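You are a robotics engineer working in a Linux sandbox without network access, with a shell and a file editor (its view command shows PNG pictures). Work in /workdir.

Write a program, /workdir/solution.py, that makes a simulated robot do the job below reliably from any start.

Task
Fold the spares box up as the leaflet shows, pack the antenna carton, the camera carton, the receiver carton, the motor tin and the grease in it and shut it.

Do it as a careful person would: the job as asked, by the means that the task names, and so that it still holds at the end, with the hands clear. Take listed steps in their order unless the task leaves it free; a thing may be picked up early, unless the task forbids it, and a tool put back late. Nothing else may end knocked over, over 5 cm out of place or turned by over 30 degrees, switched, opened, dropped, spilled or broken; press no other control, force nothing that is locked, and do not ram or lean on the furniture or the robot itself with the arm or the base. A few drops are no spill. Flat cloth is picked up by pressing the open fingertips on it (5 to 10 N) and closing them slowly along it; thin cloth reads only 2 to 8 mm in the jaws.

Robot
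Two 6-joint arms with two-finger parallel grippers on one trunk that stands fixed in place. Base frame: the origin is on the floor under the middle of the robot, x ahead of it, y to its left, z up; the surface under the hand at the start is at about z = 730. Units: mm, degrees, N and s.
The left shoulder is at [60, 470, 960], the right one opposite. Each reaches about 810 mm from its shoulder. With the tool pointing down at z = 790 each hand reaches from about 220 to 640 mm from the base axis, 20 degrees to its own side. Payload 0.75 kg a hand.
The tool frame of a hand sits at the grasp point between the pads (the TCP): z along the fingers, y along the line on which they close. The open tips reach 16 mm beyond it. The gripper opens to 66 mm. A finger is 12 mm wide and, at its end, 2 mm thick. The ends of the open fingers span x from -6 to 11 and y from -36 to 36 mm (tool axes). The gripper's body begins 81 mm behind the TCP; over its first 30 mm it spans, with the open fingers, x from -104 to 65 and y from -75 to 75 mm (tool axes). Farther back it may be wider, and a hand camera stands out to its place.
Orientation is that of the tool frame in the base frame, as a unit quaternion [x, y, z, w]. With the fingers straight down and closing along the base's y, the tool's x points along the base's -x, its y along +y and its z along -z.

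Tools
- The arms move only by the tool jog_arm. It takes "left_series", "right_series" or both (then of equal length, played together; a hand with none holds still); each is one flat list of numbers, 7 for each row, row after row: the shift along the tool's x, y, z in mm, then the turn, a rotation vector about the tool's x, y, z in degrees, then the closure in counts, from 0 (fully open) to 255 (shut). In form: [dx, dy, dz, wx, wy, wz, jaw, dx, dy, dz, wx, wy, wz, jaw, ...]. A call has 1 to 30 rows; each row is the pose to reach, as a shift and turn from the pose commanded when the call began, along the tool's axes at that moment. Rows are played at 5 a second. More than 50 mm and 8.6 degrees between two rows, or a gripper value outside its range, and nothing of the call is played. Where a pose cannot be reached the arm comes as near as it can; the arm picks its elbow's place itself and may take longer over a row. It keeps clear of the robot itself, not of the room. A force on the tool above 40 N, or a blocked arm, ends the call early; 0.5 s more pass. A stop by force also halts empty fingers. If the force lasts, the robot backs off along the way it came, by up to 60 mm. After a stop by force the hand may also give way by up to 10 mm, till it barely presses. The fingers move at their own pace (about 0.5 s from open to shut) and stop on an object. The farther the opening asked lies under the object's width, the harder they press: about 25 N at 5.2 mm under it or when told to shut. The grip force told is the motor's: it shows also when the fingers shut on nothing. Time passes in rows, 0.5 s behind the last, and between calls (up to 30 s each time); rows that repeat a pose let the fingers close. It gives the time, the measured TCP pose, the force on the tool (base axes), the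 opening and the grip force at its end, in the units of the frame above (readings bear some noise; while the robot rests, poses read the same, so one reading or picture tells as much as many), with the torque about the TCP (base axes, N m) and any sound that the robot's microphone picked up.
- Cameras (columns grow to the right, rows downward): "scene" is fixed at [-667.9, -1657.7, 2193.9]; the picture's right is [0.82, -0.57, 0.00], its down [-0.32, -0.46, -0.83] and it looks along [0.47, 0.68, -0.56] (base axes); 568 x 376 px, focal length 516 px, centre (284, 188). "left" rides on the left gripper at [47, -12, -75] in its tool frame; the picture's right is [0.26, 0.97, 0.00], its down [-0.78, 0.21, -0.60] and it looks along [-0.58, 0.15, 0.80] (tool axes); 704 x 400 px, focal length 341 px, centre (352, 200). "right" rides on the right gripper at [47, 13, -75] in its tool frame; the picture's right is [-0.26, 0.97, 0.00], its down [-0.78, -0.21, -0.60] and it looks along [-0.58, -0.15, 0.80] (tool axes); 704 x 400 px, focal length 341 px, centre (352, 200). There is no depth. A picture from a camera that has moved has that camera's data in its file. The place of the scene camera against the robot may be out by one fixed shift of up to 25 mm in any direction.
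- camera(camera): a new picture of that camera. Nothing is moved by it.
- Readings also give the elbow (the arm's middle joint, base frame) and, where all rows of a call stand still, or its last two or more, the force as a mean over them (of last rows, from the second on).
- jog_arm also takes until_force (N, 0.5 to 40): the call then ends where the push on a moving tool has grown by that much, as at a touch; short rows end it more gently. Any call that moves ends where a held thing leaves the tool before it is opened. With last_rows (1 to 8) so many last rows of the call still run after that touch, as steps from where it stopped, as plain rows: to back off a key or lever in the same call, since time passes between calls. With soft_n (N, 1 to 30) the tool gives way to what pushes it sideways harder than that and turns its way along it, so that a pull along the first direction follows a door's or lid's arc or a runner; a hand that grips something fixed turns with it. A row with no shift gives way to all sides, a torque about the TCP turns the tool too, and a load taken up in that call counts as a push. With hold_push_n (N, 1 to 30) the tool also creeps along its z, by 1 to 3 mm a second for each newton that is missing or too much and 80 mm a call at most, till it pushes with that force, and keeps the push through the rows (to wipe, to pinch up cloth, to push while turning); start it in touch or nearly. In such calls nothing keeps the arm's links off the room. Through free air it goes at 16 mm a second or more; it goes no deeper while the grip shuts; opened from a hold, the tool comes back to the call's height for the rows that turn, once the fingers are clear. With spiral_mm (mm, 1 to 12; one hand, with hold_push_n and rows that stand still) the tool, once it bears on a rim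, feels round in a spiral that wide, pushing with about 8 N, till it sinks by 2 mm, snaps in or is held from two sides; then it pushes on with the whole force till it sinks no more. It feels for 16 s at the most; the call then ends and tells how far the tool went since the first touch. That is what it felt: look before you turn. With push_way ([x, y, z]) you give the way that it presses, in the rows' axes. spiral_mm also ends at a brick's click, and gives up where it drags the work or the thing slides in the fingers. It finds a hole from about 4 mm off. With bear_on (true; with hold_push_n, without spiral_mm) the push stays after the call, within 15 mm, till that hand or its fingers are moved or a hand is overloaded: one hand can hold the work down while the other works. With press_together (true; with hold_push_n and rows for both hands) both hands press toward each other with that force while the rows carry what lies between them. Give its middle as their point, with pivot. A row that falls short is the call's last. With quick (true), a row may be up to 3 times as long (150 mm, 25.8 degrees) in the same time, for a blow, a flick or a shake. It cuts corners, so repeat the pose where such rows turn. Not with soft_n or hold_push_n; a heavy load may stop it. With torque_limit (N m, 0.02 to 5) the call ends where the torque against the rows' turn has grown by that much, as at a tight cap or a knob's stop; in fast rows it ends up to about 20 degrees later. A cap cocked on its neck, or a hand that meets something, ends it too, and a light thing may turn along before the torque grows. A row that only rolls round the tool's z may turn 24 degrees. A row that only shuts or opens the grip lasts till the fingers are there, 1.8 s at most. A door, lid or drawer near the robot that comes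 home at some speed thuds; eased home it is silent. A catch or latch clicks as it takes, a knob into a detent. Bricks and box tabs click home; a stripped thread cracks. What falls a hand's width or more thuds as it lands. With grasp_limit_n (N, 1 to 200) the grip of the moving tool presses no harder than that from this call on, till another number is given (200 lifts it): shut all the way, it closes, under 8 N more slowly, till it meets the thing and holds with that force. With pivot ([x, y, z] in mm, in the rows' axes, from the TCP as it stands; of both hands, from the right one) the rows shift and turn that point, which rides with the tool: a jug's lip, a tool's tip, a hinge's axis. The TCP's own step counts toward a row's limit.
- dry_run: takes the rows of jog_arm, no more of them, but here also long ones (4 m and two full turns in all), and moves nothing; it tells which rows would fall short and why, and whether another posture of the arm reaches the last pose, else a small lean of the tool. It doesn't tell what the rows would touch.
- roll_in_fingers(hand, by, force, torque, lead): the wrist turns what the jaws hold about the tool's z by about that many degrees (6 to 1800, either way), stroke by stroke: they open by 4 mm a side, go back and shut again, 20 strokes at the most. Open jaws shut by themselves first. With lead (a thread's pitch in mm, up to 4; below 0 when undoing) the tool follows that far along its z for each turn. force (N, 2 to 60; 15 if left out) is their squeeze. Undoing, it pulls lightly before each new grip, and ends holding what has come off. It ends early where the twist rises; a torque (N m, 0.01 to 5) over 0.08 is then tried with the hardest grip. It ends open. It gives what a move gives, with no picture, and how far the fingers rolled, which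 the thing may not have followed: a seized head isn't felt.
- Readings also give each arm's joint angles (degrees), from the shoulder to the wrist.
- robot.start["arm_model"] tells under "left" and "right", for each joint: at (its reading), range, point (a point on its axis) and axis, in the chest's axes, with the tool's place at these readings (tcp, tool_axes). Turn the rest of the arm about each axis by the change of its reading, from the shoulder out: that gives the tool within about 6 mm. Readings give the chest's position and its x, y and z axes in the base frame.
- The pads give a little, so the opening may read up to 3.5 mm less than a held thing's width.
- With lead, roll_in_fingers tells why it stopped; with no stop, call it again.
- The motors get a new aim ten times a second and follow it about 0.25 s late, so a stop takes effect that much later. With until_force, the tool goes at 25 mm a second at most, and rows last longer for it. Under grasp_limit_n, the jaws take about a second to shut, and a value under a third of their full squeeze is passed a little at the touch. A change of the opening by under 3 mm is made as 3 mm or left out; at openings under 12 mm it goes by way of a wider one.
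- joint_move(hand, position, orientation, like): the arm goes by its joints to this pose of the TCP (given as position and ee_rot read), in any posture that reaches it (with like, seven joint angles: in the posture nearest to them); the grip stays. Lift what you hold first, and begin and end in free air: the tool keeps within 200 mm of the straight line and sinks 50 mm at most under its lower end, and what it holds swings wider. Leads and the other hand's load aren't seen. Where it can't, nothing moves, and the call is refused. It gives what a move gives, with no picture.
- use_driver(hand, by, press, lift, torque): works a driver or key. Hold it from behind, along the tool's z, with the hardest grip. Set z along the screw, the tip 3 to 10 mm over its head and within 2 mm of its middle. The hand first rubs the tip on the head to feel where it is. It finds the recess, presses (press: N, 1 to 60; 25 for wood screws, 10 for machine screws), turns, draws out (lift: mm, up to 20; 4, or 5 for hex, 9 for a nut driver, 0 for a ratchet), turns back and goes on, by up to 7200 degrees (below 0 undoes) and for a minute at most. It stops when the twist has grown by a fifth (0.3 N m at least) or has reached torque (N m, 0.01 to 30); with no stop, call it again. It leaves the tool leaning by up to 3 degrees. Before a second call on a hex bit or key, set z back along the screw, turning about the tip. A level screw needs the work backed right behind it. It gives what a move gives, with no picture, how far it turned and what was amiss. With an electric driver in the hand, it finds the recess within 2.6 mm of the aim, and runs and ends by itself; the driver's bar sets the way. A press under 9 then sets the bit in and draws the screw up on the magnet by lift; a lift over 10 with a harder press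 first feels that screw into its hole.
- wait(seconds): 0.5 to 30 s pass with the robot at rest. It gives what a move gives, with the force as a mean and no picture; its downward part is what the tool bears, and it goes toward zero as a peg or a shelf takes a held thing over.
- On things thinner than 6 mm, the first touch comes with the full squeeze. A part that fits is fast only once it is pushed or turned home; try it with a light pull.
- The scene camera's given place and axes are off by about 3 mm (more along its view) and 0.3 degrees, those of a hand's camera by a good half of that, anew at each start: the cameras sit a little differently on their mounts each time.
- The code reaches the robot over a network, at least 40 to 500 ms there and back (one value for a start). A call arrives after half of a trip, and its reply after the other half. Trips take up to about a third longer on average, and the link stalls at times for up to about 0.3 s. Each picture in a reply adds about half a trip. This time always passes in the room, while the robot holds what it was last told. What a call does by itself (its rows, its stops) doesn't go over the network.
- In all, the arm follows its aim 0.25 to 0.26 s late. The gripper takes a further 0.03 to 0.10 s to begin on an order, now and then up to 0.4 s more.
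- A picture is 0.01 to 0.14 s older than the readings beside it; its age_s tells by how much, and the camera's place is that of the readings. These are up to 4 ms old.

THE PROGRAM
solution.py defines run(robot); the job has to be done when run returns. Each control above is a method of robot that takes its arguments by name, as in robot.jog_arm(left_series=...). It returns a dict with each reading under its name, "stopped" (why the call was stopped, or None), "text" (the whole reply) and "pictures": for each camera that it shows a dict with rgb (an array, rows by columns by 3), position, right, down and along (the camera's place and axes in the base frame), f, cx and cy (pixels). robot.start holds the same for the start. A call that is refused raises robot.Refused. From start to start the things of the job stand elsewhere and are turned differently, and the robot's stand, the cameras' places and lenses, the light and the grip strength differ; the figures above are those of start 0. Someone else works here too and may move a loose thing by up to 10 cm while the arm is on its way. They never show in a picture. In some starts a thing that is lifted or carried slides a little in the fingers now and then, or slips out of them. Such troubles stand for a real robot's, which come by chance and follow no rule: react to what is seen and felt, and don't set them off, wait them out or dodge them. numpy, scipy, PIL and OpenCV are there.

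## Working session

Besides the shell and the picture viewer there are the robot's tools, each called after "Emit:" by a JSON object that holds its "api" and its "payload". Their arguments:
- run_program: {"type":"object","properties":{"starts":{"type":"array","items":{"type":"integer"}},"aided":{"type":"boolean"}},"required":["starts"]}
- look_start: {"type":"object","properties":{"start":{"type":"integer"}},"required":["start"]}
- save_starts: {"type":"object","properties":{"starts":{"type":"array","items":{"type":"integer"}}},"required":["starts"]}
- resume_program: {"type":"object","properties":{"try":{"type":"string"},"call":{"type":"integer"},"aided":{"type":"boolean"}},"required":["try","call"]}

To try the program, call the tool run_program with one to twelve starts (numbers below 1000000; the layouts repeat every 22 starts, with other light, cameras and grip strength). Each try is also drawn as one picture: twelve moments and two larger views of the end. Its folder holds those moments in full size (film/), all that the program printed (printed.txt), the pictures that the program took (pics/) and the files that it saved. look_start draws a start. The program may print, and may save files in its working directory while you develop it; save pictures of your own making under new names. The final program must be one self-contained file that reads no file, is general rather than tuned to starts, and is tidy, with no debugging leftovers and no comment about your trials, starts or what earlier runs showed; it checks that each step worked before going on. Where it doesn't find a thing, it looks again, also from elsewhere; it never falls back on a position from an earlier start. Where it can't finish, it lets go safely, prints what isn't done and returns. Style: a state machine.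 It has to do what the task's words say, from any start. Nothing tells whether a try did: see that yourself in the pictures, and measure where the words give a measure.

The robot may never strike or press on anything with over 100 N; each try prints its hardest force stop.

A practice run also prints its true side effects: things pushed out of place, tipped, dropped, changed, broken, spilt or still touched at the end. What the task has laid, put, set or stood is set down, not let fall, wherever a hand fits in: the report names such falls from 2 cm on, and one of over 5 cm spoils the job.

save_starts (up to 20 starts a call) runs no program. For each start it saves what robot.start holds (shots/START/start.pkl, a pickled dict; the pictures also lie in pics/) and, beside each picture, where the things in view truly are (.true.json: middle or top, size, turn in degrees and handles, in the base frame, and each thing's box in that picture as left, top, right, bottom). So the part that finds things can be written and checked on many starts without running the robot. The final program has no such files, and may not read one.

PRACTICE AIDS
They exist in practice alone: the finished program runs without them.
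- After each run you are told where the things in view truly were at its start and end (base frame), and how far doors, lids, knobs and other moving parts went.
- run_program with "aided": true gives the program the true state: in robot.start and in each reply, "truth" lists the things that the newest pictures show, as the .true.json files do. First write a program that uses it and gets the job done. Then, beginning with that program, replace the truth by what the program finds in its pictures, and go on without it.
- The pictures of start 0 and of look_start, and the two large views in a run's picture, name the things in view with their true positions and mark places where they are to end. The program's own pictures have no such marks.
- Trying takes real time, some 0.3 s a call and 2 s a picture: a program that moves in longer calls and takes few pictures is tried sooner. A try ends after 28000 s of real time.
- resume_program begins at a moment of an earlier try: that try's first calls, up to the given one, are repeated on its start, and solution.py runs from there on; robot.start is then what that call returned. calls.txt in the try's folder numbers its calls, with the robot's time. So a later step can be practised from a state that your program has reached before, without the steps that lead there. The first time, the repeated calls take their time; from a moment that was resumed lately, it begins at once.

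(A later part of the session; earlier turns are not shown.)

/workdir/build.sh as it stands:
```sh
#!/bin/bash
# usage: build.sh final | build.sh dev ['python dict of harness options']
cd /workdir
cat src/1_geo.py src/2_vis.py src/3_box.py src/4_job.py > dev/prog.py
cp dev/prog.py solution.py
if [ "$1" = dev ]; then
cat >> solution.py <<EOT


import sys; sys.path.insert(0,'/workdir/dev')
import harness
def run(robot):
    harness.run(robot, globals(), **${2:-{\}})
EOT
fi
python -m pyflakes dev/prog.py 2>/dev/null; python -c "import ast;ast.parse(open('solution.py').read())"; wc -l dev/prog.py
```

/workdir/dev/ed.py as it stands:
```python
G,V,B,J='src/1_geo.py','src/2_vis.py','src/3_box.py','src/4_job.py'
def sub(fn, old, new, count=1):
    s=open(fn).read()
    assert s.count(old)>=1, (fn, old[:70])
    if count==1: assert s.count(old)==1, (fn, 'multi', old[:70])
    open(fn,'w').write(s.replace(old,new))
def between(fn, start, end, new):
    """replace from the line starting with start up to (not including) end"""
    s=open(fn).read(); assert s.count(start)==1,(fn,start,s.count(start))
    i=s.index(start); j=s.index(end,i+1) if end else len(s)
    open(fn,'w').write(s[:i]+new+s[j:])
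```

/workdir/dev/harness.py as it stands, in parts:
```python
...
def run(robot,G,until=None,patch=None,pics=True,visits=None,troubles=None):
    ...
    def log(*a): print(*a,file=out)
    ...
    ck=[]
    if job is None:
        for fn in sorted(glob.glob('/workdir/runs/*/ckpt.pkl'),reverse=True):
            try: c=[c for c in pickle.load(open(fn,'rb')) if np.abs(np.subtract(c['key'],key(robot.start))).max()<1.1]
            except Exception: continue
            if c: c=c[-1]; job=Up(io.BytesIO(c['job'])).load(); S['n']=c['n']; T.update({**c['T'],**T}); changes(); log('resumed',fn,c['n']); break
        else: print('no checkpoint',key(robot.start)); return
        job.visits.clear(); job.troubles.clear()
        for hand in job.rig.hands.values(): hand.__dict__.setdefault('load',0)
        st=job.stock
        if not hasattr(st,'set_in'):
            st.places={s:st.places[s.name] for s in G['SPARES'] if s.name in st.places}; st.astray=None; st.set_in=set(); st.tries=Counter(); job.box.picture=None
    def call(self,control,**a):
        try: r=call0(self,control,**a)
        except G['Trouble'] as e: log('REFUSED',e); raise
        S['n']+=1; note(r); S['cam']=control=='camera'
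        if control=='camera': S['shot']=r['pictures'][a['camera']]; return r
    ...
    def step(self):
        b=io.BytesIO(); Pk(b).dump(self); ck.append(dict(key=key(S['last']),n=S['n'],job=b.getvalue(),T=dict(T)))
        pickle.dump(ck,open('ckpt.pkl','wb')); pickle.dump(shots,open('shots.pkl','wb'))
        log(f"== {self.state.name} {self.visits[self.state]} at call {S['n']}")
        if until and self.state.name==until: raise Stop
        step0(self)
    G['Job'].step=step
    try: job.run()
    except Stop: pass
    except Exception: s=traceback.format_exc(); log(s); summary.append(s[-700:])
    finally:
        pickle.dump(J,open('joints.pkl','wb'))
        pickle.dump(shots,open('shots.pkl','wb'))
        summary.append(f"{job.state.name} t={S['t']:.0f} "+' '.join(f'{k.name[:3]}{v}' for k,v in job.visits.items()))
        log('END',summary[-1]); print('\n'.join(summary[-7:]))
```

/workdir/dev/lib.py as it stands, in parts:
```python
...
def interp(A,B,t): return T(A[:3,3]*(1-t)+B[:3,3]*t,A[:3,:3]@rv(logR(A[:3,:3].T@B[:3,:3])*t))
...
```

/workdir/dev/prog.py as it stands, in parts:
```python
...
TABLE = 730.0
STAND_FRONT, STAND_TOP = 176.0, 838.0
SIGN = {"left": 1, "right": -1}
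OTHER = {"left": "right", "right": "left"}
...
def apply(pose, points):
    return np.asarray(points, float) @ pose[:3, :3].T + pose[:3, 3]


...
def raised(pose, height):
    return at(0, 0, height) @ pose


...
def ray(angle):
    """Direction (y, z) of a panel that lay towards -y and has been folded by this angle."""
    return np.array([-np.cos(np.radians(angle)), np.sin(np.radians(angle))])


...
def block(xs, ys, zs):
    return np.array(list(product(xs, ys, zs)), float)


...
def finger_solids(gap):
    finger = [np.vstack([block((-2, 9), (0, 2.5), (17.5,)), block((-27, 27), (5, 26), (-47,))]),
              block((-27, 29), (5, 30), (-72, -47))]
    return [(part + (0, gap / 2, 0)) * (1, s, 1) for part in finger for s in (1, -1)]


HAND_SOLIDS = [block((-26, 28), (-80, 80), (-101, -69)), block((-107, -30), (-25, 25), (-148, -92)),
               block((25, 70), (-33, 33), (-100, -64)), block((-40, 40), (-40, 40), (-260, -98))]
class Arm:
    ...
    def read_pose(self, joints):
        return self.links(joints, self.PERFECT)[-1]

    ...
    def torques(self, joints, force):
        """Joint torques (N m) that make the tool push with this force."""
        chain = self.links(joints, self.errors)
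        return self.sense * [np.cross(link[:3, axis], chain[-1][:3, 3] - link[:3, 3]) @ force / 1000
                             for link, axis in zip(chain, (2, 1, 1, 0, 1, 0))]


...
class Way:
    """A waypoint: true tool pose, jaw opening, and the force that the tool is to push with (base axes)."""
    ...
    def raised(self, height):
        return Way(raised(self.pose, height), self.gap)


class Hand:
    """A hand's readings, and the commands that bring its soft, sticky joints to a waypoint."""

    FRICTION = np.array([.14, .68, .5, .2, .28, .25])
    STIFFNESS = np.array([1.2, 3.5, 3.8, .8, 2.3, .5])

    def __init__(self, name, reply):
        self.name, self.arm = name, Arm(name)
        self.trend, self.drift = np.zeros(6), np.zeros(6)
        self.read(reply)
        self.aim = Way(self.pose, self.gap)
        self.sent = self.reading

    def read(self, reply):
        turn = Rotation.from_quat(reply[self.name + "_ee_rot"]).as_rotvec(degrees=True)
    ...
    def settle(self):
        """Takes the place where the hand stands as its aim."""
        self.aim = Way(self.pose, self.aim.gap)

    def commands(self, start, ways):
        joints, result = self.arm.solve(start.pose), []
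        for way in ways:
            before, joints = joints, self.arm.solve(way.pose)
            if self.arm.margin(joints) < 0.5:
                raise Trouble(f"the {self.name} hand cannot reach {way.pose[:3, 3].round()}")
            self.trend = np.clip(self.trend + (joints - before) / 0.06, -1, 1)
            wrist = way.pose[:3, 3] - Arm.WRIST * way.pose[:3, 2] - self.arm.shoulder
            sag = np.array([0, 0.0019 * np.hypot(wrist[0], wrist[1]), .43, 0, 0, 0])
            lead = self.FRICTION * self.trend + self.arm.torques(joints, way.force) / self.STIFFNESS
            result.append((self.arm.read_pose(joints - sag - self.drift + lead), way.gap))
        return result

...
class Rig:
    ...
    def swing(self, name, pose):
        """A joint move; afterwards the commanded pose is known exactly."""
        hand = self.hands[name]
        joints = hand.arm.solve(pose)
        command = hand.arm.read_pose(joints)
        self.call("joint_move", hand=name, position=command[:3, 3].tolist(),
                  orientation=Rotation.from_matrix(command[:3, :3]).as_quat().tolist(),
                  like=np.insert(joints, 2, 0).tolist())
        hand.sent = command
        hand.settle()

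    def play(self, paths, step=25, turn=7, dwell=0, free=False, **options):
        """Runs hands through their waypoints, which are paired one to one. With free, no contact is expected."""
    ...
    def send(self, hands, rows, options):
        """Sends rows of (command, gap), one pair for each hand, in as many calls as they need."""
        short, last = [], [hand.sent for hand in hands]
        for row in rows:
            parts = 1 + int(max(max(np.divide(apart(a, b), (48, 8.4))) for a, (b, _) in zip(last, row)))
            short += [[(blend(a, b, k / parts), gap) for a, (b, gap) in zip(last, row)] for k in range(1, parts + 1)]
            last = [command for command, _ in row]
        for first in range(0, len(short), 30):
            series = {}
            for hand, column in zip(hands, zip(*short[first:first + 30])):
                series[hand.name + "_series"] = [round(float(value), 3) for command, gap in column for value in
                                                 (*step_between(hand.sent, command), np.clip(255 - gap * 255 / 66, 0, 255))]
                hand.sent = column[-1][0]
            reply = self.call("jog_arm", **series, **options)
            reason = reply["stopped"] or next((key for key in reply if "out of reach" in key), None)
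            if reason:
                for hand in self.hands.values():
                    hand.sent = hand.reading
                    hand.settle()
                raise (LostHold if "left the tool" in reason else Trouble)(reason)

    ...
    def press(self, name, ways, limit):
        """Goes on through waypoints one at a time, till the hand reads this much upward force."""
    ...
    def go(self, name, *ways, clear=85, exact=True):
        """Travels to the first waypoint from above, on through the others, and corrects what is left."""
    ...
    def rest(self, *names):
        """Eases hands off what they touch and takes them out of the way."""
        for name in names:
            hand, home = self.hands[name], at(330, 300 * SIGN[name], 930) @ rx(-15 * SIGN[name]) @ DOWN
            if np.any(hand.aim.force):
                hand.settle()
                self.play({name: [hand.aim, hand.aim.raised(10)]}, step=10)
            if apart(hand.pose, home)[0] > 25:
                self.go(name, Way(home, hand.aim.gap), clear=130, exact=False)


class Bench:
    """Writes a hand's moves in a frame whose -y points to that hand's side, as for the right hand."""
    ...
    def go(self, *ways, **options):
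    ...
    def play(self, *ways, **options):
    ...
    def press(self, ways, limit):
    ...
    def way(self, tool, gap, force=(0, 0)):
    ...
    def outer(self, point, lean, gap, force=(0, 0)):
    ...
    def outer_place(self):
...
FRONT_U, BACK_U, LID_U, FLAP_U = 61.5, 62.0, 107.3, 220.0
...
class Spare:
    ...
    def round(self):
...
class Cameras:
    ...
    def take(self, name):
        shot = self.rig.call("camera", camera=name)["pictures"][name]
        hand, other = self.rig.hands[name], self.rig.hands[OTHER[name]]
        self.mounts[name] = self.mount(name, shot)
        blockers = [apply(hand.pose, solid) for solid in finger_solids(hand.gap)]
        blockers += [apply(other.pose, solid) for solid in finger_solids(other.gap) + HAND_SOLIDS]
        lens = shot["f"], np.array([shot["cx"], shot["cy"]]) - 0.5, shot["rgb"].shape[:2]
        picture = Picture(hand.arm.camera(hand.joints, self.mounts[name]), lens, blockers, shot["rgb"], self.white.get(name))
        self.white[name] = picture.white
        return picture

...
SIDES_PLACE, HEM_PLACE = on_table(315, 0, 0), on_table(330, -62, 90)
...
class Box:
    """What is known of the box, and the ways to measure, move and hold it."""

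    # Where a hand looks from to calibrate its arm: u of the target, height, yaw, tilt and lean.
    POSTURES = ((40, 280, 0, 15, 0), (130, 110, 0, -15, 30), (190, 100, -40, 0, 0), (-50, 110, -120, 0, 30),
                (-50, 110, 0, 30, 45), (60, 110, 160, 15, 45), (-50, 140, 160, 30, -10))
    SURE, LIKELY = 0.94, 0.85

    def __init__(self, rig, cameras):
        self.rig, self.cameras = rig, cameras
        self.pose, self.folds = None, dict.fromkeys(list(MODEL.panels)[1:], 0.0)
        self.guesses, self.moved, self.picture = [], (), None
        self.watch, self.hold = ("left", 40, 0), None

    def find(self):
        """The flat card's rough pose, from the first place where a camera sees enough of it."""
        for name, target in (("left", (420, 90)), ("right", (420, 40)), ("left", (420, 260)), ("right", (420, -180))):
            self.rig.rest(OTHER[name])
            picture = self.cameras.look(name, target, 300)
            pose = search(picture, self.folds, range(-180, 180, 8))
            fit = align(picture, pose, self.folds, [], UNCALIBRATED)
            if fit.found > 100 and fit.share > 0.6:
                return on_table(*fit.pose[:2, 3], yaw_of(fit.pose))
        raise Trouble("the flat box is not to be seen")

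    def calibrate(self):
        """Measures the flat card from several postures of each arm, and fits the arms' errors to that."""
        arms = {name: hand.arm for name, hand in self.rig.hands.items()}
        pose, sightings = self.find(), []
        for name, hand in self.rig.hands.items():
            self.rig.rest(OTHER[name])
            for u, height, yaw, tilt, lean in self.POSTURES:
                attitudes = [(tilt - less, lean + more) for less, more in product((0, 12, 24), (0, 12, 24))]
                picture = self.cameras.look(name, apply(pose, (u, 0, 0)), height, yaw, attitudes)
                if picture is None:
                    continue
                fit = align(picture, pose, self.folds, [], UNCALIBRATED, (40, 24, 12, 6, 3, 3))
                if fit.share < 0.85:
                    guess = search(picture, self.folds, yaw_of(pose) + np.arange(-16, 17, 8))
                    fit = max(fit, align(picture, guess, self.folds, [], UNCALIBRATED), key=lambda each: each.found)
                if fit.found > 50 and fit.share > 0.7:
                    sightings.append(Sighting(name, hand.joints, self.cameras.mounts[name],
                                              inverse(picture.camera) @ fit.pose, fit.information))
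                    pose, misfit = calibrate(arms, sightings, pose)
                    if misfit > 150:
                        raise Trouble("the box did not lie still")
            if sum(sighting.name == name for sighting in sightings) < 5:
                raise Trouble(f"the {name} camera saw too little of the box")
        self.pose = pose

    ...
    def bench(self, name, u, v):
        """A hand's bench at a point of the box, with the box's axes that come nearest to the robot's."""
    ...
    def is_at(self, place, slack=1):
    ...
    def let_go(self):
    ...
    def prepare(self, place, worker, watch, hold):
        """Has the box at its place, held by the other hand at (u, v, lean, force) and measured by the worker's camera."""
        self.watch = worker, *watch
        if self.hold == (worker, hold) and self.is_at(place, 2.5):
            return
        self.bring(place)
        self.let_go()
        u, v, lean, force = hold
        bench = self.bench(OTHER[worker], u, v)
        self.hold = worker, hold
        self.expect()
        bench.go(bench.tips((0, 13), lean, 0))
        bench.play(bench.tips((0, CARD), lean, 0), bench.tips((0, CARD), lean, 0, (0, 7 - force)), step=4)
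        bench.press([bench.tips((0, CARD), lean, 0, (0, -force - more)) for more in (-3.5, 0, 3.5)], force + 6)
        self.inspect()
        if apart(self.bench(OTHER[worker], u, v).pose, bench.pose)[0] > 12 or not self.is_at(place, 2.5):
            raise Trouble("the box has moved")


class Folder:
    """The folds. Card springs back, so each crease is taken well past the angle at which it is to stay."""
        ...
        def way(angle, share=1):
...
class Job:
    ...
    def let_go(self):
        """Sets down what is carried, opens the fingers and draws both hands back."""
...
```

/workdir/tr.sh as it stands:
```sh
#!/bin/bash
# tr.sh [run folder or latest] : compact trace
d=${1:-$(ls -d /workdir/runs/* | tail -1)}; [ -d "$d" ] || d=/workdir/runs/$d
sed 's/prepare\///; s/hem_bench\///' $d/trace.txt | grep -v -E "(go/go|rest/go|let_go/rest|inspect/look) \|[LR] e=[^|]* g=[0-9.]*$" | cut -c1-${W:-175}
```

View /workdir/dev/v.png

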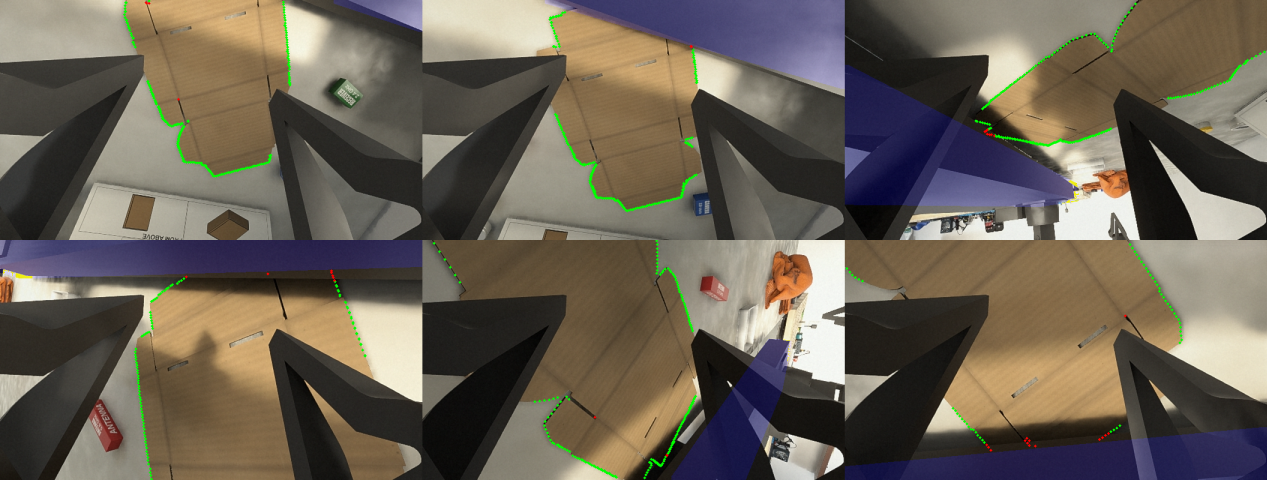

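```bash
cd /workdir && cp -r src src_059 && cat > /tmp/e1.py <<'E'
import sys; sys.path.insert(0,'/workdir/dev')
from ed import *
sub(G,'''STAND_FRONT, STAND_TOP = 176.0, 838.0
''','''STAND_FRONT, STAND_BOTTOM, STAND_TOP = 176.0, 775.0, 838.0
''')
sub(G,'''    FRICTION = np.array([.14, .68, .5, .2, .28, .25])
    STIFFNESS''','''    # The joints' sag and friction in degrees: a constant, and a part for each metre that the arm is stretched out.
    SAG = np.array([[0, 0, .11, 0, 0, 0], [0, 2.15, .85, 0, 0, 0]])
    FRICTION = np.array([[.1, 0, .4, .19, .25, .18], [0, 1.7, 0, 0, 0, 0]])
    STIFFNESS''')
sub(G,'''        self.sent = self.reading

    def read''','''        self.sent, self.sent_is_known = self.reading, False

    def read''')
sub(G,'''            sag = np.array([0, 0.0019 * np.hypot(wrist[0], wrist[1]), .43, 0, 0, 0])
            lead = self.FRICTION * self.trend + self.arm.torques(joints, way.force) / self.STIFFNESS
            result.append((self.arm.read_pose(joints - sag - self.drift + lead), way.gap))
''','''            stretch = np.array([1, np.hypot(wrist[0], wrist[1]) / 1000])
            lead = stretch @ self.FRICTION * self.trend + self.arm.torques(joints, way.force) / self.STIFFNESS
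            result.append((self.arm.read_pose(joints - stretch @ self.SAG - self.drift + lead), way.gap))
''')
sub(G,'''        hand.sent = command
        hand.settle()
''','''        hand.sent, hand.sent_is_known, hand.drift = command, True, np.zeros(6)
        hand.settle()
''')
sub(G,'''                    hand.sent = hand.reading
''','''                    hand.sent, hand.sent_is_known = hand.reading, False
''')
sub(G,'''                self.go(name, Way(home, hand.aim.gap), clear=130, exact=False)
''','''                self.go(name, Way(home, hand.aim.gap), clear=130, exact=False)
            if not hand.sent_is_known:
                self.swing(name, raised(home, 12))
''')
sub(B,'''        blockers += [apply(other.pose, solid) for solid in finger_solids(other.gap) + HAND_SOLIDS]
''','''        blockers += [apply(other.pose, solid) for solid in finger_solids(other.gap) + HAND_SOLIDS]
        blockers.append(block((0, STAND_FRONT), (-560, 560), (STAND_BOTTOM, STAND_TOP)))
''')
sub(B,'''                (-50, 110, 0, 30, 45), (60, 110, 160, 15, 45), (-50, 140, 160, 30, -10))
''','''                (-50, 110, 0, 30, 45), (60, 110, 160, 15, 45), (-50, 140, 160, 30, -10),
                (90, 150, -90, 15, 15), (120, 150, 110, 15, 30), (60, 170, 30, 30, 20))
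''')
sub(B,'''            self.rig.rest(OTHER[name])
            for u, height, yaw, tilt, lean in self.POSTURES:
                attitudes''','''            self.rig.rest(OTHER[name])
            earlier = len(sightings)
            for u, height, yaw, tilt, lean in self.POSTURES:
                if len(sightings) == earlier + 7:
                    break
                attitudes''')
sub(B,'''            if sum(sighting.name == name for sighting in sightings) < 5:''','''            if len(sightings) < earlier + 5:''')
sub(B,'''        if self.hold == (worker, hold) and self.is_at(place, 2.5):
            return''','''        if self.hold == (worker, hold) and self.is_at(place, 2.5) and self.rig.hands[worker].sent_is_known:
            return''')
sub('dev/harness.py',"for hand in job.rig.hands.values(): hand.__dict__.setdefault('load',0)","for hand in job.rig.hands.values(): hand.__dict__.setdefault('load',0); hand.__dict__.setdefault('sent_is_known',False)")
E
python /tmp/e1.py; W=190 ./tr.sh 059_start5 | awk '/== FLAP 0/,0' | head -70
```

```text
== FLAP 0 at call 434
#441 935s flap/prepare |R e=[0.7 0.4 0.2] F=[-7 -12 20] g=0.0
#442 936s press/press |R e=[0.8 0.5 0.1] F=[-4 -8 22] g=0.0
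#443 937s press/press |R e=[0.9 0.6 -0.1] F=[-4 -7 27] g=0.0
  #445 fit trust=0.991 0.0s err=[-1.8 -0.0 -0.1] LS:86/90 LFE:83/90 RFE:83/90 LBE:99/91 RBE:96/91
#449 946s pry/press/press |L e=[2.2 -2.3 1.6] F=[-3 4 4] g=17.8
#450 946s pry/press/press |L e=[2.9 -3.1 1.9] F=[-4 4 4] g=17.8
#451 947s pry/press/press |L e=[3.1 -3.3 3.5] F=[-7 6 14] g=17.8
#452 949s flap/pry/push_on |L e=[1.2 -2.1 1.0] F=[-4 19 5] g=20.5 |R e=[0.9 1.2 -0.0] F=[-1 -11 23] g=0.0
#453 952s flap/pry/push_on |L e=[-8.9 -18.6 5.3] F=[5 -4 -5] g=18.1 |R e=[1.1 2.2 -0.0] F=[-5 -15 25] g=0.0 box=[337 -64 732]@90
#454 955s flap/pry/push_on |L e=[2.5 -1.8 0.7] F=[5 -4 -5] g=18.1 |R e=[1.2 2.2 -0.0] F=[-4 -6 24] g=0.0
#458 963s flap/sweep |L e=[-5.6 -4.4 -3.1] F=[-4 3 4] g=0.0
#459 966s flap/sweep |L e=[-1.1 1.8 -0.8] F=[4 -4 -5] g=0.0
== FLAP 1 at call 459
  #461 fit trust=0.982 0.2s err=[0.3 0.5 0.0] LS:86/90 LFE:83/90 RFE:83/90 LBE:99/91 RBE:96/91 FLAP:38/0
#465 976s pry/press/press |L e=[-0.4 0.0 0.8] F=[-1 2 3] g=18.1
#466 977s pry/press/press |L e=[-0.9 -0.5 1.8] F=[-6 6 11] g=18.4
#467 979s flap/pry/push_on |L e=[-1.1 -2.5 0.5] F=[-4 21 8] g=20.5 |R e=[1.2 2.5 0.2] F=[1 -8 21] g=0.0
#468 982s flap/pry/push_on |L e=[-10.2 -17.3 4.4] F=[4 -4 -5] g=18.1 |R e=[1.1 3.3 -0.1] F=[-2 -8 23] g=0.0
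#469 984s flap/pry/push_on |L e=[-0.2 -1.4 0.2] F=[4 -4 -5] g=18.1 |R e=[1.2 3.2 -0.2] F=[4 4 23] g=0.0
#471 991s flap/sweep |L e=[-6.1 -7.2 -0.2] F=[-4 4 4] g=0.0
#472 994s flap/sweep |L e=[0.9 -0.5 1.1] F=[6 -3 -7] g=0.0
== FLAP 2 at call 472
  #474 fit trust=0.983 0.2s err=[0.6 0.4 -0.0] LS:86/90 LFE:83/90 RFE:83/90 LBE:99/91 RBE:96/91 FLAP:39/0
#478 1004s pry/press/press |L e=[1.3 -1.1 0.5] F=[0 1 4] g=18.6
#479 1005s pry/press/press |L e=[1.0 -0.6 1.5] F=[-7 6 12] g=18.4
#480 1007s flap/pry/push_on |L e=[0.2 -2.6 0.8] F=[-6 20 8] g=20.5 |R e=[1.1 3.5 -0.1] F=[1 -10 23] g=0.0
#481 1010s flap/pry/push_on |L e=[-10.3 -17.2 2.9] F=[6 -4 -5] g=17.6 |R e=[1.2 4.0 -0.2] F=[0 -6 23] g=0.0
#482 1012s flap/pry/push_on |L e=[-0.1 -0.4 -1.0] F=[5 -3 -6] g=17.6 |R e=[1.4 4.0 -0.3] F=[-2 -3 25] g=0.0
#484 1018s flap/sweep |L e=[-5.2 -6.0 -1.3] F=[-4 3 4] g=0.0
#485 1022s flap/sweep |L e=[-0.2 0.7 -0.9] F=[6 -2 -5] g=0.0
== FLAP 3 at call 485
  #487 fit trust=0.983 0.2s err=[-0.7 -0.7 -0.0] LS:86/90 LFE:83/90 RFE:83/90 LBE:99/91 RBE:96/91 FLAP:38/0
#490 1031s pry/press/press |L e=[1.8 -2.3 1.8] F=[-5 3 4] g=18.4
#491 1032s pry/press/press |L e=[1.9 -2.5 1.7] F=[-4 4 6] g=18.6
#492 1032s pry/press/press |L e=[2.1 -2.8 3.6] F=[-7 8 13] g=18.9
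#493 1034s flap/pry/push_on |L e=[1.9 -2.4 0.9] F=[-6 20 7] g=20.5 |R e=[1.4 4.1 -0.2] F=[2 -9 22] g=0.0
#494 1037s flap/pry/push_on |L e=[-10.1 -18.5 4.9] F=[4 -4 -5] g=18.4 |R e=[1.4 4.1 -0.2] F=[3 -3 22] g=0.0
#495 1040s flap/pry/push_on |L e=[1.4 -1.5 1.0] F=[6 -4 -5] g=18.4 |R e=[1.5 3.9 -0.3] F=[1 0 22] g=0.0
#498 1047s flap/sweep |L e=[-6.8 -6.8 -1.6] F=[-2 2 3] g=0.0
#499 1050s flap/sweep |L e=[-1.9 0.4 -0.6] F=[4 -2 -6] g=0.0
== FLAP 4 at call 499
  #501 fit trust=0.983 0.2s err=[0.6 0.1 -0.0] LS:86/90 LFE:83/90 RFE:83/90 LBE:99/91 RBE:96/91 FLAP:38/0
#505 1060s pry/press/press |L e=[2.0 -0.4 1.6] F=[-1 1 4] g=17.8
#506 1061s pry/press/press |L e=[1.4 0.1 1.8] F=[-6 3 7] g=17.8
#507 1062s pry/press/press |L e=[1.5 -0.0 3.7] F=[-10 8 17] g=18.1
#508 1063s flap/pry/push_on |L e=[-0.6 -2.1 0.5] F=[-5 17 4] g=19.7 |R e=[1.3 3.9 -0.1] F=[-2 -11 22] g=0.0
#509 1066s flap/pry/push_on |L e=[-10.3 -16.5 3.7] F=[5 -4 -6] g=17.8 |R e=[1.4 4.1 -0.2] F=[4 -2 20] g=0.0
#510 1069s flap/pry/push_on |L e=[-0.9 1.2 -0.4] F=[5 -2 -5] g=17.8 |R e=[1.4 3.9 -0.2] F=[3 3 22] g=0.0
#514 1077s flap/sweep |L e=[-4.4 -7.1 -0.8] F=[-5 4 4] g=0.0
#515 1081s flap/sweep |L e=[0.2 -0.2 -0.4] F=[4 -3 -6] g=0.0
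== FLAP 5 at call 515
  #517 fit trust=0.983 0.2s err=[-0.9 -0.1 0.0] LS:86/90 LFE:83/90 RFE:83/90 LBE:99/91 RBE:96/91 FLAP:38/0
#520 1089s pry/press/press |L e=[0.6 -1.2 -0.4] F=[-3 2 4] g=18.1
#521 1090s pry/press/press |L e=[0.7 -1.5 1.6] F=[-7 8 13] g=18.1
#522 1092s flap/pry/push_on |L e=[1.4 1.5 -0.1] F=[3 -4 -0] g=17.6 |R e=[1.2 3.7 0.6] F=[-1 -2 3] g=0.0 STOPPED stopped in row 6 (left hand): the force on the tool passed its limit at 40 N (
PRINT Trouble while trying to crease the lid's flap: stopped in row 6 (left hand): the force on the tool passed its limit at 40 N (the readings are from after the stop); the commanded pose i
#523 1094s let_go |L e=[2.1 -0.3 3.5] F=[5 -4 -5] g=20.5
#524 1096s let_go |R e=[4.2 1.6 8.8] F=[5 9 -5] g=0.0
== FLAP 6 at call 526
  #528 fit trust=0.994 0.2s err=[-0.1 -0.2 -0.2] LS:86/90 LFE:83/90 RFE:83/90 LBE:99/91 RBE:96/91 FLAP:-0/0
#533 1116s flap/prepare |R e=[1.5 1.9 0.3] F=[-2 -7 17] g=0.0
#534 1117s press/press |R e=[1.6 1.9 0.1] F=[-4 -8 21] g=0.0
#535 1118s press/press |R e=[1.7 1.9 -0.0] F=[-2 -6 26] g=0.0
  #537 fit trust=0.991 0.0s err=[0.4 0.4 -0.2] LS:86/90 LFE:83/90 RFE:83/90 LBE:99/91 RBE:96/91
#541 1127s pry/press/press |L e=[0.6 -1.0 0.2] F=[-2 1 2] g=17.8
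#542 1128s pry/press/press |L e=[0.5 -0.9 1.3] F=[-4 4 8] g=17.8
#543 1129s pry/press/press |L e=[0.8 -1.5 3.3] F=[-8 9 18] g=18.4
#544 1131s flap/pry/push_on |L e=[0.1 -1.6 0.8] F=[-4 19 6] g=19.7 |R e=[1.6 2.4 0.1] F=[1 -11 23] g=0.0
#545 1134s flap/pry/push_on |L e=[-11.9 -17.5 4.5] F=[6 -3 -5] g=17.8 |R e=[1.1 3.1 0.2] F=[-0 -6 20] g=0.0 box=[337 -62 732]@90
```

```bash
cd /workdir && cat > dev/p_pry.py <<'E'
def xpry(self, bench, reach, gap, lean, push, lift, top=15, single=False, roll=0.25, down=3):
    holder = self.rig.hands[OTHER[bench.hand.name]]
    held = holder.aim
    def push_on(keys, step):
        ways = [bench.outer(point, lean + more, gap, force) for point, more, force in keys]
        braces = [Way(held.pose, held.gap, held.force - np.multiply(way.force, (0.6, 0.6, 0))) for way in ways]
        self.rig.play({bench.hand.name: ways, holder.name: braces}, step=step)
    start = -reach - 9
    bench.go(bench.outer((start, 25), lean, gap), bench.outer((start, 6), lean, gap), clear=0)
    bench.press([bench.outer((start, z), lean, gap) for z in (2.5, 0.5, -1.5, -3, -4.5)], 9)
    bench.pose = raised(bench.pose, np.clip(bench.outer_place()[1], -3, 2.5))
    bench.hand.aim = bench.outer((start, 0), lean, gap)
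    push_on([((start + 3, 0), 0, (0, -2)), ((-reach, 0), 0, (2, -down)), *(((-reach, 0), 0, (f, -down)) for f in (3.5, 5, 7, 10, push))], 3)
    edge = bench.outer_place()[0]
    bench.hand.aim = bench.outer((edge, 0), lean, gap, (push, -down))
    crease = np.array([edge + reach, 0])
    keys=[(crease + reach * ray(a), a * roll, lift * min(a / 14, 1) * ray(a + 90) - push * np.interp(a, (20, 45), (1, 0.6)) * ray(a)) for a in (0, 2, 5, 8, 11, *range(15, top + 1, 5))]
    if single:
        for k in keys: push_on([k], 5); log('   place', (bench.outer_place()-crease).round(1))
    else: push_on(keys, 5)
    end, lean = bench.outer_place(), lean + top * roll
    log('RESULT lean',lean-top*roll,'gap',gap,'push',push,'lift',lift,'edge',round(edge,1),'end',(end-crease).round(1),'flap',TRUTH['spares box lid flap']['now'])
    bench.hand.settle()
    push_on([(point, 0, (0, 0)) for point in (end, end + (-8, 2), (start - 6, end[1] + 2))], 8)
def flap(self):
    box = self.box
    box.let_go()
    box.prepare(HEM_PLACE, "left", (285, 0), (176, 0, 36, 17))
    for gap, lean, push, lift, single in ((18,20,16,7,True),(18,11,16,7,True),(18,20,22,7,True),(18,20,16,4,False),(18,11,16,4,False),(18,30,16,7,False),(0,20,16,7,False),(18,20,20,7,False),(18,11,20,7,False),(18,20,24,7,False)):
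        xpry(self, box.bench("left", FLAP_U, 0), 37, gap, lean, push, lift, single=single)
    raise SystemExit
Folder.flap = flap
E
sed -i 's/    except Stop: pass/    except (Stop,SystemExit): pass/' dev/harness.py
./build.sh dev "dict(visits=3,troubles=2,until='WINGS',patch='/workdir/dev/p_pry.py')"
```

```text
1767 dev/prog.py
```

Emit:
{"api": "resume_program", "payload": {"try": "059_start5", "call": 434, "aided": true}}

```text
start 5: the program ran to its end; ended at 1088 s after 109 calls; force stops 2, the hardest at 40 N; side effects: none; picture: runs/060_start5/film.png
truly, at the start (base frame, mm): spares box middle [417.0, 112.0, 731.0], turned -60.0 degrees; antenna carton middle [642.0, -197.0, 740.0], turned 116.0 degrees; spares box inside top [418.0, 113.0, 733.0], turned -60.0 degrees; camera carton middle [402.0, 332.0, 740.0], turned 97.0 degrees; receiver carton middle [536.0, 363.0, 739.0], turned 94.0 degrees; motor tin middle [298.0, -187.0, 741.0], turned -79.0 degrees; grease middle [492.0, -212.0, 740.0], turned 30.0 degrees; spares box right front ear middle [397.0, -26.0, 731.0], turned to -0.0 degrees (shut 90.0, open 0.0); spares box left side middle [362.0, 206.0, 731.0], turned to 0.0 degrees (shut 90.0, open 0.0); spares box left back ear middle [434.0, 248.0, 731.0], turned to 0.0 degrees (shut 90.0, open 0.0); spares box left front ear middle [287.0, 162.0, 731.0], turned to -0.0 degrees (shut 90.0, open 0.0); spares box inner wall middle [300.0, 43.0, 731.0], turned to 0.0 degrees (shut 90.0, open 0.0); spares box wall top middle [322.0, 56.0, 731.0], turned to -0.0 degrees (shut 90.0, open 0.0); spares box front wall middle [344.0, 69.0, 731.0], turned to -0.0 degrees (shut 90.0, open 0.0); spares box right side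 middle [472.0, 17.0, 731.0], turned to 0.0 degrees (shut 90.0, open 0.0); spares box back wall middle [490.0, 154.0, 731.0], turned to -0.0 degrees (shut 90.0, open 0.0)
truly, at the end (base frame, mm): spares box middle [337.0, -61.0, 732.0], turned 0.0 degrees; antenna carton middle [516.0, -454.0, 740.0], turned 116.0 degrees; spares box inside top [337.0, -60.0, 733.0], turned 0.0 degrees; camera carton middle [402.0, 332.0, 740.0], turned 97.0 degrees; receiver carton middle [536.0, 363.0, 739.0], turned 94.0 degrees; motor tin middle [491.0, -301.0, 741.0], turned -79.0 degrees; grease middle [492.0, -212.0, 740.0], turned 30.0 degrees; race tray middle [368.0, -380.0, 742.0], turned -90.0 degrees; spares box lid flap middle [339.0, 176.0, 733.0], turned to 3.6 degrees (shut 90.0, open 0.0); spares box wall top middle [337.0, -120.0, 776.0], turned to 91.4 degrees (shut 90.0, open 0.0); spares box front wall middle [337.0, -123.0, 754.0], turned to 89.4 degrees (shut 90.0, open 0.0); spares box inner wall middle [337.0, -116.0, 754.0], turned to 87.7 degrees (shut 90.0, open 0.0); spares box lid middle [338.0, 102.0, 731.0], turned to 0.0 degrees (shut 90.0, open 0.0); spares box left lid wing middle [240.0, 105.0, 732.0], turned to 0.5 degrees (shut 90.0, open 0.0); spares box right lid wing middle [437.0, 104.0, 732.0], turned to 0.2 degrees (shut 90.0, open 0.0); spares box left side middle [251.0, -61.0, 754.0], turned to 90.0 degrees (shut 90.0, open 0.0)
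truly, parts that move: spares box right front ear turns from 90 (shut) to 0 (open) degrees: -0 at the start, -78.9 to 149.5 on the way, 89.6 at the end; spares box left side turns from 90 (shut) to 0 (open) degrees: 0 at the start, -0.1 to 161.7 on the way, 90 at the end; spares box left back ear turns from 90 (shut) to 0 (open) degrees: 0 at the start, -78.9 to 172 on the way, 91.1 at the end; spares box left front ear turns from 90 (shut) to 0 (open) degrees: -0 at the start, -78.9 to 147.2 on the way, 89.6 at the end; spares box inner wall turns from 90 (shut) to 0 (open) degrees: 0 at the start, -1.5 to 102.9 on the way, 87.7 at the end; spares box wall top turns from 90 (shut) to 0 (open) degrees: -0 at the start, -0.6 to 96.9 on the way, 91.4 at the end; spares box front wall turns from 90 (shut) to 0 (open) degrees: -0 at the start, -0 to 90.5 on the way, 89.4 at the end; spares box right side turns from 90 (shut) to 0 (open) degrees: 0 at the start, 0 to 161.5 on the way, 89.9 at the end
#506 Trouble while trying to crease the lid's flap: stopped in row 7 (left hand): the force on the tool passed its limit at 40 N (the readings are from aft
#537 Trouble while trying to crease the lid's flap: stopped in row 8 (left hand): the force on the tool passed its limit at 40 N (the readings are from aft
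#543 Not done: crease the lid's flap; crease the lid's wings; pack the spares; shut the lid
FLAP t=1088 FLA2
```

```bash
cd /workdir; W=200 ./tr.sh 060_start5 | head -120
```

```text
resumed /workdir/runs/059_start5/ckpt.pkl 434
== FLAP 0 at call 434
#436 923s let_go/rest/swing |R e=[-4.2 -2.3 2.5] F=[-1 -0 -4] g=65.6
#439 929s let_go/rest/swing |L e=[-5.2 1.7 0.6] F=[0 -0 -5] g=0.0
#443 937s flap/prepare |R e=[1.6 1.8 0.3] F=[-6 -12 20] g=0.0
#444 938s press/press |R e=[1.7 1.8 0.2] F=[-4 -10 23] g=0.0
#445 939s press/press |R e=[1.7 1.8 0.1] F=[-3 -6 27] g=0.0
  #447 fit trust=0.991 0.1s err=[-3.7 0.0 -0.1] LS:85/90 LFE:83/90 RFE:83/90 LBE:99/91 RBE:96/91
#449 945s xpry/press/press |L e=[0.9 -0.1 0.6] F=[-3 3 4] g=18.1
#450 946s xpry/press/press |L e=[0.8 -0.4 1.6] F=[-6 6 12] g=18.4
#451 948s flap/xpry/push_on |L e=[-0.2 -1.6 0.4] F=[-3 18 8] g=19.7 |R e=[1.7 2.3 0.2] F=[-3 -17 25] g=0.0
#452 949s flap/xpry/push_on |L e=[-0.2 -1.0 0.6] F=[-6 22 5] g=20.2 |R e=[1.6 2.3 -0.1] F=[-3 -17 26] g=0.0
   place [-36.9   0.2]
#453 951s flap/xpry/push_on |L e=[-0.3 -1.3 -0.4] F=[8 11 -5] g=20.8 |R e=[1.6 2.4 -0.0] F=[-4 -17 27] g=0.0
   place [-36.9   0.3]
#454 952s flap/xpry/push_on |L e=[-0.2 -1.4 -1.7] F=[6 12 -6] g=20.8 |R e=[1.6 2.5 -0.0] F=[-1 -14 26] g=0.0 FLAP=1
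   place [-36.7   1. ]
#455 952s flap/xpry/push_on |L e=[-0.1 -1.3 -2.1] F=[7 13 -6] g=21.1 |R e=[1.6 2.5 -0.0] F=[-1 -15 25] g=0.0 FLAP=3
   place [-36.8   2.5]
#456 953s flap/xpry/push_on |L e=[-0.4 -1.4 -1.3] F=[7 13 -6] g=21.1 |R e=[1.6 2.5 -0.1] F=[0 -13 25] g=0.0 FLAP=7
   place [-36.3   5.2]
#457 954s flap/xpry/push_on |L e=[-0.2 -1.3 -0.4] F=[5 14 -4] g=21.3 |R e=[1.6 2.5 -0.1] F=[-2 -16 26] g=0.0 FLAP=12
   place [-35.9   8.5]
RESULT lean 20.0 gap 18 push 16 lift 7 edge -36.1 end [-35.9   8.5] flap 12.5
#458 956s flap/xpry/push_on |L e=[-1.2 0.2 -1.7] F=[5 -3 -5] g=18.1 |R e=[1.8 2.7 -0.2] F=[-4 -8 27] g=0.0 FLAP=0
#462 961s xpry/press/press |L e=[-0.2 -1.1 0.9] F=[-2 0 3] g=18.1
#463 962s xpry/press/press |L e=[-0.2 -0.4 1.3] F=[-3 2 5] g=18.1
#464 962s xpry/press/press |L e=[-0.1 -0.4 3.2] F=[-7 6 10] g=18.4
#465 965s flap/xpry/push_on |L e=[-2.6 -1.7 0.4] F=[-5 19 4] g=20.2 |R e=[1.6 3.3 -0.0] F=[-1 -13 24] g=0.0
#466 966s flap/xpry/push_on |L e=[-2.5 -1.5 1.0] F=[-3 20 4] g=21.1 |R e=[1.8 3.6 -0.2] F=[-1 -12 26] g=0.0
   place [-36.9   0.7]
#467 967s flap/xpry/push_on |L e=[-2.4 -1.5 -0.7] F=[4 12 -5] g=20.8 |R e=[1.8 3.6 -0.2] F=[-0 -12 27] g=0.0
   place [-36.9   0.3]
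#468 968s flap/xpry/push_on |L e=[-2.4 -1.3 -2.5] F=[6 11 -6] g=20.8 |R e=[1.8 3.6 -0.2] F=[2 -9 25] g=0.0
   place [-36.9   0.5]
#469 968s flap/xpry/push_on |L e=[-2.2 -1.5 -2.2] F=[5 11 -8] g=21.1 |R e=[1.7 3.5 -0.2] F=[1 -8 26] g=0.0 FLAP=3
   place [-36.7   2.6]
#470 970s flap/xpry/push_on |L e=[-2.2 -1.1 -2.6] F=[5 12 -7] g=20.8 |R e=[1.7 3.5 -0.2] F=[2 -9 24] g=0.0 FLAP=6
   place [-36.6   4.1]
#471 971s flap/xpry/push_on |L e=[-2.5 -1.0 -2.4] F=[4 14 -5] g=21.3 |R e=[1.7 3.5 -0.2] F=[0 -12 24] g=0.0 FLAP=10
   place [-36.4   6.8]
RESULT lean 11.0 gap 18 push 16 lift 7 edge -36.3 end [-36.4   6.8] flap 10.2
#472 973s flap/xpry/push_on |L e=[-0.2 1.4 -1.4] F=[5 -4 -6] g=18.1 |R e=[1.8 3.5 -0.2] F=[-1 -4 24] g=0.0 FLAP=1
#475 976s xpry/press/press |L e=[0.5 -2.5 1.0] F=[-3 2 4] g=18.1
#476 977s xpry/press/press |L e=[0.9 -3.2 1.7] F=[-3 3 4] g=18.1
#477 978s xpry/press/press |L e=[1.1 -3.6 3.6] F=[-4 5 11] g=18.4
#478 980s flap/xpry/push_on |L e=[0.2 -2.7 1.0] F=[-5 25 9] g=21.3 |R e=[1.8 3.6 -0.1] F=[2 -11 21] g=0.0
#479 981s flap/xpry/push_on |L e=[0.3 -1.7 1.2] F=[-8 28 4] g=21.3 |R e=[1.8 3.6 -0.1] F=[3 -10 22] g=0.0
   place [-36.7   0.6]
#480 982s flap/xpry/push_on |L e=[0.9 -3.5 0.3] F=[5 17 -4] g=20.8 |R e=[1.9 3.5 -0.0] F=[3 -10 20] g=0.0 FLAP=2
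   place [-34.7   1.1]
#481 983s flap/xpry/push_on |L e=[0.8 -6.4 0.0] F=[8 13 -7] g=21.1 |R e=[1.8 3.6 -0.0] F=[3 -10 20] g=0.0 box=[336 -71 731]@89 FLAP=4
   place [-31.8   2.7]
#482 984s flap/xpry/push_on |L e=[0.9 -6.6 0.5] F=[9 14 -6] g=21.3 |R e=[1.8 3.5 -0.1] F=[2 -12 22] g=0.0 FLAP=8
   place [-31.5   5. ]
#483 985s flap/xpry/push_on |L e=[1.1 -6.5 0.5] F=[8 15 -6] g=21.3 |R e=[1.8 3.4 -0.1] F=[-0 -13 23] g=0.0 FLAP=11
   place [-31.2   6.8]
#484 986s flap/xpry/push_on |L e=[1.0 -6.4 0.7] F=[7 17 -5] g=21.3 |R e=[1.8 3.4 -0.2] F=[-1 -16 23] g=0.0 FLAP=15
   place [-30.7   9.6]
RESULT lean 20.0 gap 18 push 22 lift 7 edge -35.7 end [-30.7   9.6] flap 15.1
#485 988s flap/xpry/push_on |L e=[0.4 -1.5 -0.7] F=[7 -5 -6] g=18.1 |R e=[2.0 3.7 -0.3] F=[0 0 24] g=0.0 FLAP=2
#489 992s xpry/press/press |L e=[1.3 -0.3 -0.3] F=[-4 4 8] g=18.4
#490 993s xpry/press/press |L e=[1.4 -0.4 1.7] F=[-6 7 13] g=18.6
#491 995s flap/xpry/push_on |L e=[-3.8 -7.4 0.5] F=[-3 14 6] g=20.0 |R e=[1.7 3.6 -0.1] F=[-1 -11 22] g=0.0
#492 997s flap/xpry/push_on |L e=[-3.2 -0.9 -6.0] F=[7 12 -7] g=21.1 |R e=[1.7 3.4 -0.2] F=[-2 -13 24] g=0.0 FLAP=5
RESULT lean 20.0 gap 18 push 16 lift 4 edge -30.6 end [-36.4   3. ] flap 5.4
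#493 999s flap/xpry/push_on |L e=[-1.6 0.5 -2.3] F=[5 -4 -7] g=18.4 |R e=[1.8 3.5 -0.3] F=[1 -1 25] g=0.0 FLAP=4
#497 1004s xpry/press/press |L e=[1.5 -1.1 0.2] F=[-4 4 3] g=18.4
#498 1004s xpry/press/press |L e=[1.4 -0.9 1.3] F=[-5 4 4] g=18.6 FLAP=2
#499 1005s xpry/press/press |L e=[1.5 -1.0 3.2] F=[-7 6 10] g=18.6
#500 1008s flap/xpry/push_on |L e=[-4.2 -7.7 0.7] F=[-1 13 2] g=20.5 |R e=[1.8 3.5 -0.1] F=[-1 -12 22] g=0.0
#501 1009s flap/xpry/push_on |L e=[-3.5 -1.3 -3.0] F=[5 12 -6] g=21.3 |R e=[2.0 3.1 -0.2] F=[1 -10 22] g=0.0 FLAP=11
RESULT lean 11.0 gap 18 push 16 lift 4 edge -30.4 end [-36.2   6.2] flap 10.8
#502 1011s flap/xpry/push_on |L e=[0.5 -0.8 -1.1] F=[6 -5 -5] g=18.4 |R e=[2.4 3.0 -0.1] F=[1 1 24] g=0.0 FLAP=4
#505 1015s xpry/press/press |L e=[-1.1 0.6 -0.0] F=[-6 5 10] g=18.4
#506 1017s flap/xpry/push_on |L e=[1.2 4.9 0.4] F=[2 -2 1] g=17.8 |R e=[2.0 3.2 0.4] F=[-2 -2 5] g=0.0 STOPPED stopped in row 7 (left hand): the force on the tool passed its limit at 40 N (th
PRINT Trouble while trying to crease the lid's flap: stopped in row 7 (left hand): the force on the tool passed its limit at 40 N (the readings are from after the stop); the commanded pose is now the 
#507 1019s let_go |L e=[0.1 0.1 1.0] F=[6 -4 -5] g=20.8
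#508 1021s let_go |R e=[2.4 6.7 14.6] F=[6 10 -5] g=0.0
#510 1027s let_go/rest/swing |R e=[-3.3 -2.6 5.4] F=[-4 -1 -3] g=0.0
#512 1030s let_go/rest/swing |L e=[-3.9 2.6 5.0] F=[-4 3 -3] g=20.8
== FLAP 1 at call 512
  #514 fit trust=0.992 0.1s err=[-0.5 -0.4 0.3] LS:84/90 LFE:83/90 RFE:83/90 LBE:99/91 RBE:96/91 FLAP:0/4
#516 1038s bring/carry/go |R e=[0.6 -0.1 -0.2] F=[1 2 2] g=35.9
#517 1041s bring/carry |R e=[0.5 -0.0 0.0] F=[1 2 7] g=1.9
#518 1043s bring/carry |R e=[2.3 -0.9 0.1] F=[-3 -8 4] g=1.9 box=[337 -63 731]@90
#519 1045s bring/carry |R e=[0.1 0.5 -0.3] F=[0 1 -5] g=29.7
  #522 fit trust=0.991 0.1s err=[-0.2 0.2 -0.2] LS:85/90 LFE:83/90 RFE:83/90 LBE:99/91 RBE:96/91 FLAP:0/4
#527 1062s flap/prepare |R e=[0.2 1.4 0.1] F=[0 -2 17] g=0.0
#528 1063s press/press |R e=[0.2 1.4 -0.0] F=[-0 -3 22] g=0.0
#529 1064s press/press |R e=[0.4 1.4 -0.2] F=[-1 -4 27] g=0.0
#530 1066s inspect/look |L e=[-4.7 -0.4 -0.7] F=[-5 6 -1] g=65.9 box=[337 -61 731]@90
  #531 fit trust=0.990 0.1s err=[0.8 -0.0 -0.2] LS:85/90 LFE:83/90 RFE:83/90 LBE:99/91 RBE:96/91 FLAP:0/4
#535 1072s xpry/press/press |L e=[0.0 -0.8 -0.4] F=[-1 1 2] g=18.1
#536 1073s xpry/press/press |L e=[0.1 -0.7 1.4] F=[-7 6 13] g=18.1
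#537 1075s flap/xpry/push_on |L e=[0.2 -1.3 0.4] F=[2 0 2] g=18.4 |R e=[0.2 1.9 0.5] F=[-1 -3 5] g=0.0 STOPPED stopped in row 8 (left hand): the force on the tool passed its limit at 40 N (th
PRINT Trouble while trying to crease the lid's flap: stopped in row 8 (left hand): the force on the tool passed its limit at 40 N (the readings are from after the stop); the commanded pose is now the 
#538 1077s let_go |L e=[0.8 -3.6 2.8] F=[5 -4 -6] g=21.3
#539 1079s let_go |R e=[1.1 3.9 11.1] F=[7 9 -5] g=0.0
#541 1083s let_go/rest/swing |L e=[-4.5 1.9 4.3] F=[-3 1 -3] g=21.3
#543 1088s let_go/rest/swing |R e=[-3.2 -2.8 5.5] F=[-5 -2 -2] g=0.0
PRINT Not done: crease the lid's flap; crease the lid's wings; pack the spares; shut the lid
END FLAP t=1088 FLA2
```

```bash
cd /workdir && cat > dev/p_pry.py <<'E'
def xpry(self, bench, reach, gap, lean, push, lift, angles, single=False, roll=0.25, down=3):
    holder = self.rig.hands[OTHER[bench.hand.name]]
    held = holder.aim; top=angles[-1]
    def push_on(keys, step):
        ways = [bench.outer(point, lean + more, gap, force) for point, more, force in keys]
        braces = [Way(held.pose, held.gap, held.force - np.multiply(way.force, (0.6, 0.6, 0))) for way in ways]
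        self.rig.play({bench.hand.name: ways, holder.name: braces}, step=step)
    start = -reach - 8
    bench.go(bench.outer((start, 25), lean, gap), bench.outer((start, 6), lean, gap), clear=0)
    bench.press([bench.outer((start, z), lean, gap) for z in (2.5, 0.5, -1.5, -3, -4.5)], 9)
    bench.pose = raised(bench.pose, np.clip(bench.outer_place()[1], -3, 2.5))
    bench.hand.aim = bench.outer((start, 0), lean, gap)
    log('   place', (bench.outer_place()+(reach,0)).round(1))
    push_on([((start, 0.8), 0, (0, 0)), ((-reach, 0.8), 0, (0, 0)), ((-reach, 0.8), 0, (1.5, 0))], 1.5)
    log('   place', (bench.outer_place()+(reach,0)).round(1))
    push_on([((-reach, 0), 0, (3, -down)), ((-reach, 0), 0, (3, -down)), *(((-reach, 0), 0, (f, -down)) for f in (4.5, 7, 11, push))], 3)
    log('   place', (bench.outer_place()+(reach,0)).round(1))
    edge = bench.outer_place()[0]
    bench.hand.aim = bench.outer((edge, 0), lean, gap, (push, -down))
    crease = np.array([edge + reach, 0])
    keys=[(crease + reach * ray(a), a * roll, lift * min(a / 14, 1) * ray(a + 90) - push * np.interp(a, (20, 45), (1, 0.6)) * ray(a)) for a in angles]
    if single:
        for k in keys: push_on([k], 5); log('   place', (bench.outer_place()-crease).round(1))
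    else: push_on(keys, 5)
    end, lean = bench.outer_place(), lean + top * roll
    log('RESULT lean',lean-top*roll,'gap',gap,'push',push,'lift',lift,'edge',round(edge,1),'end',(end-crease).round(1),'flap',TRUTH['spares box lid flap']['now'])
    bench.hand.settle()
    push_on([(point, 0, (0, 0)) for point in (end, end + (-8, 2), (start - 6, end[1] + 2))], 8)
def flap(self):
    box = self.box
    box.let_go()
    box.prepare(HEM_PLACE, "left", (285, 0), (176, 0, 36, 17))
    fast=(0,2,5,10,15); slow=(0,1,2,3.5,5,7,9,11,13,15)
    for gap, lean, push, lift, angles, single in ((18,20,16,7,fast,0),(18,20,16,7,fast,0),(18,20,12,5,slow,0),(18,20,16,7,slow,0),(18,11,16,7,fast,0),(18,11,12,5,slow,0),(18,20,16,6,(0,2,5,8,11,14,17,20,24,28,32,36,40,45),1)):
        xpry(self, box.bench("left", FLAP_U, 0), 37, gap, lean, push, lift, angles, single=single)
    raise SystemExit
Folder.flap = flap
E
./build.sh dev "dict(visits=3,troubles=1,until='WINGS',patch='/workdir/dev/p_pry.py')"
```

```text
1767 dev/prog.py
```

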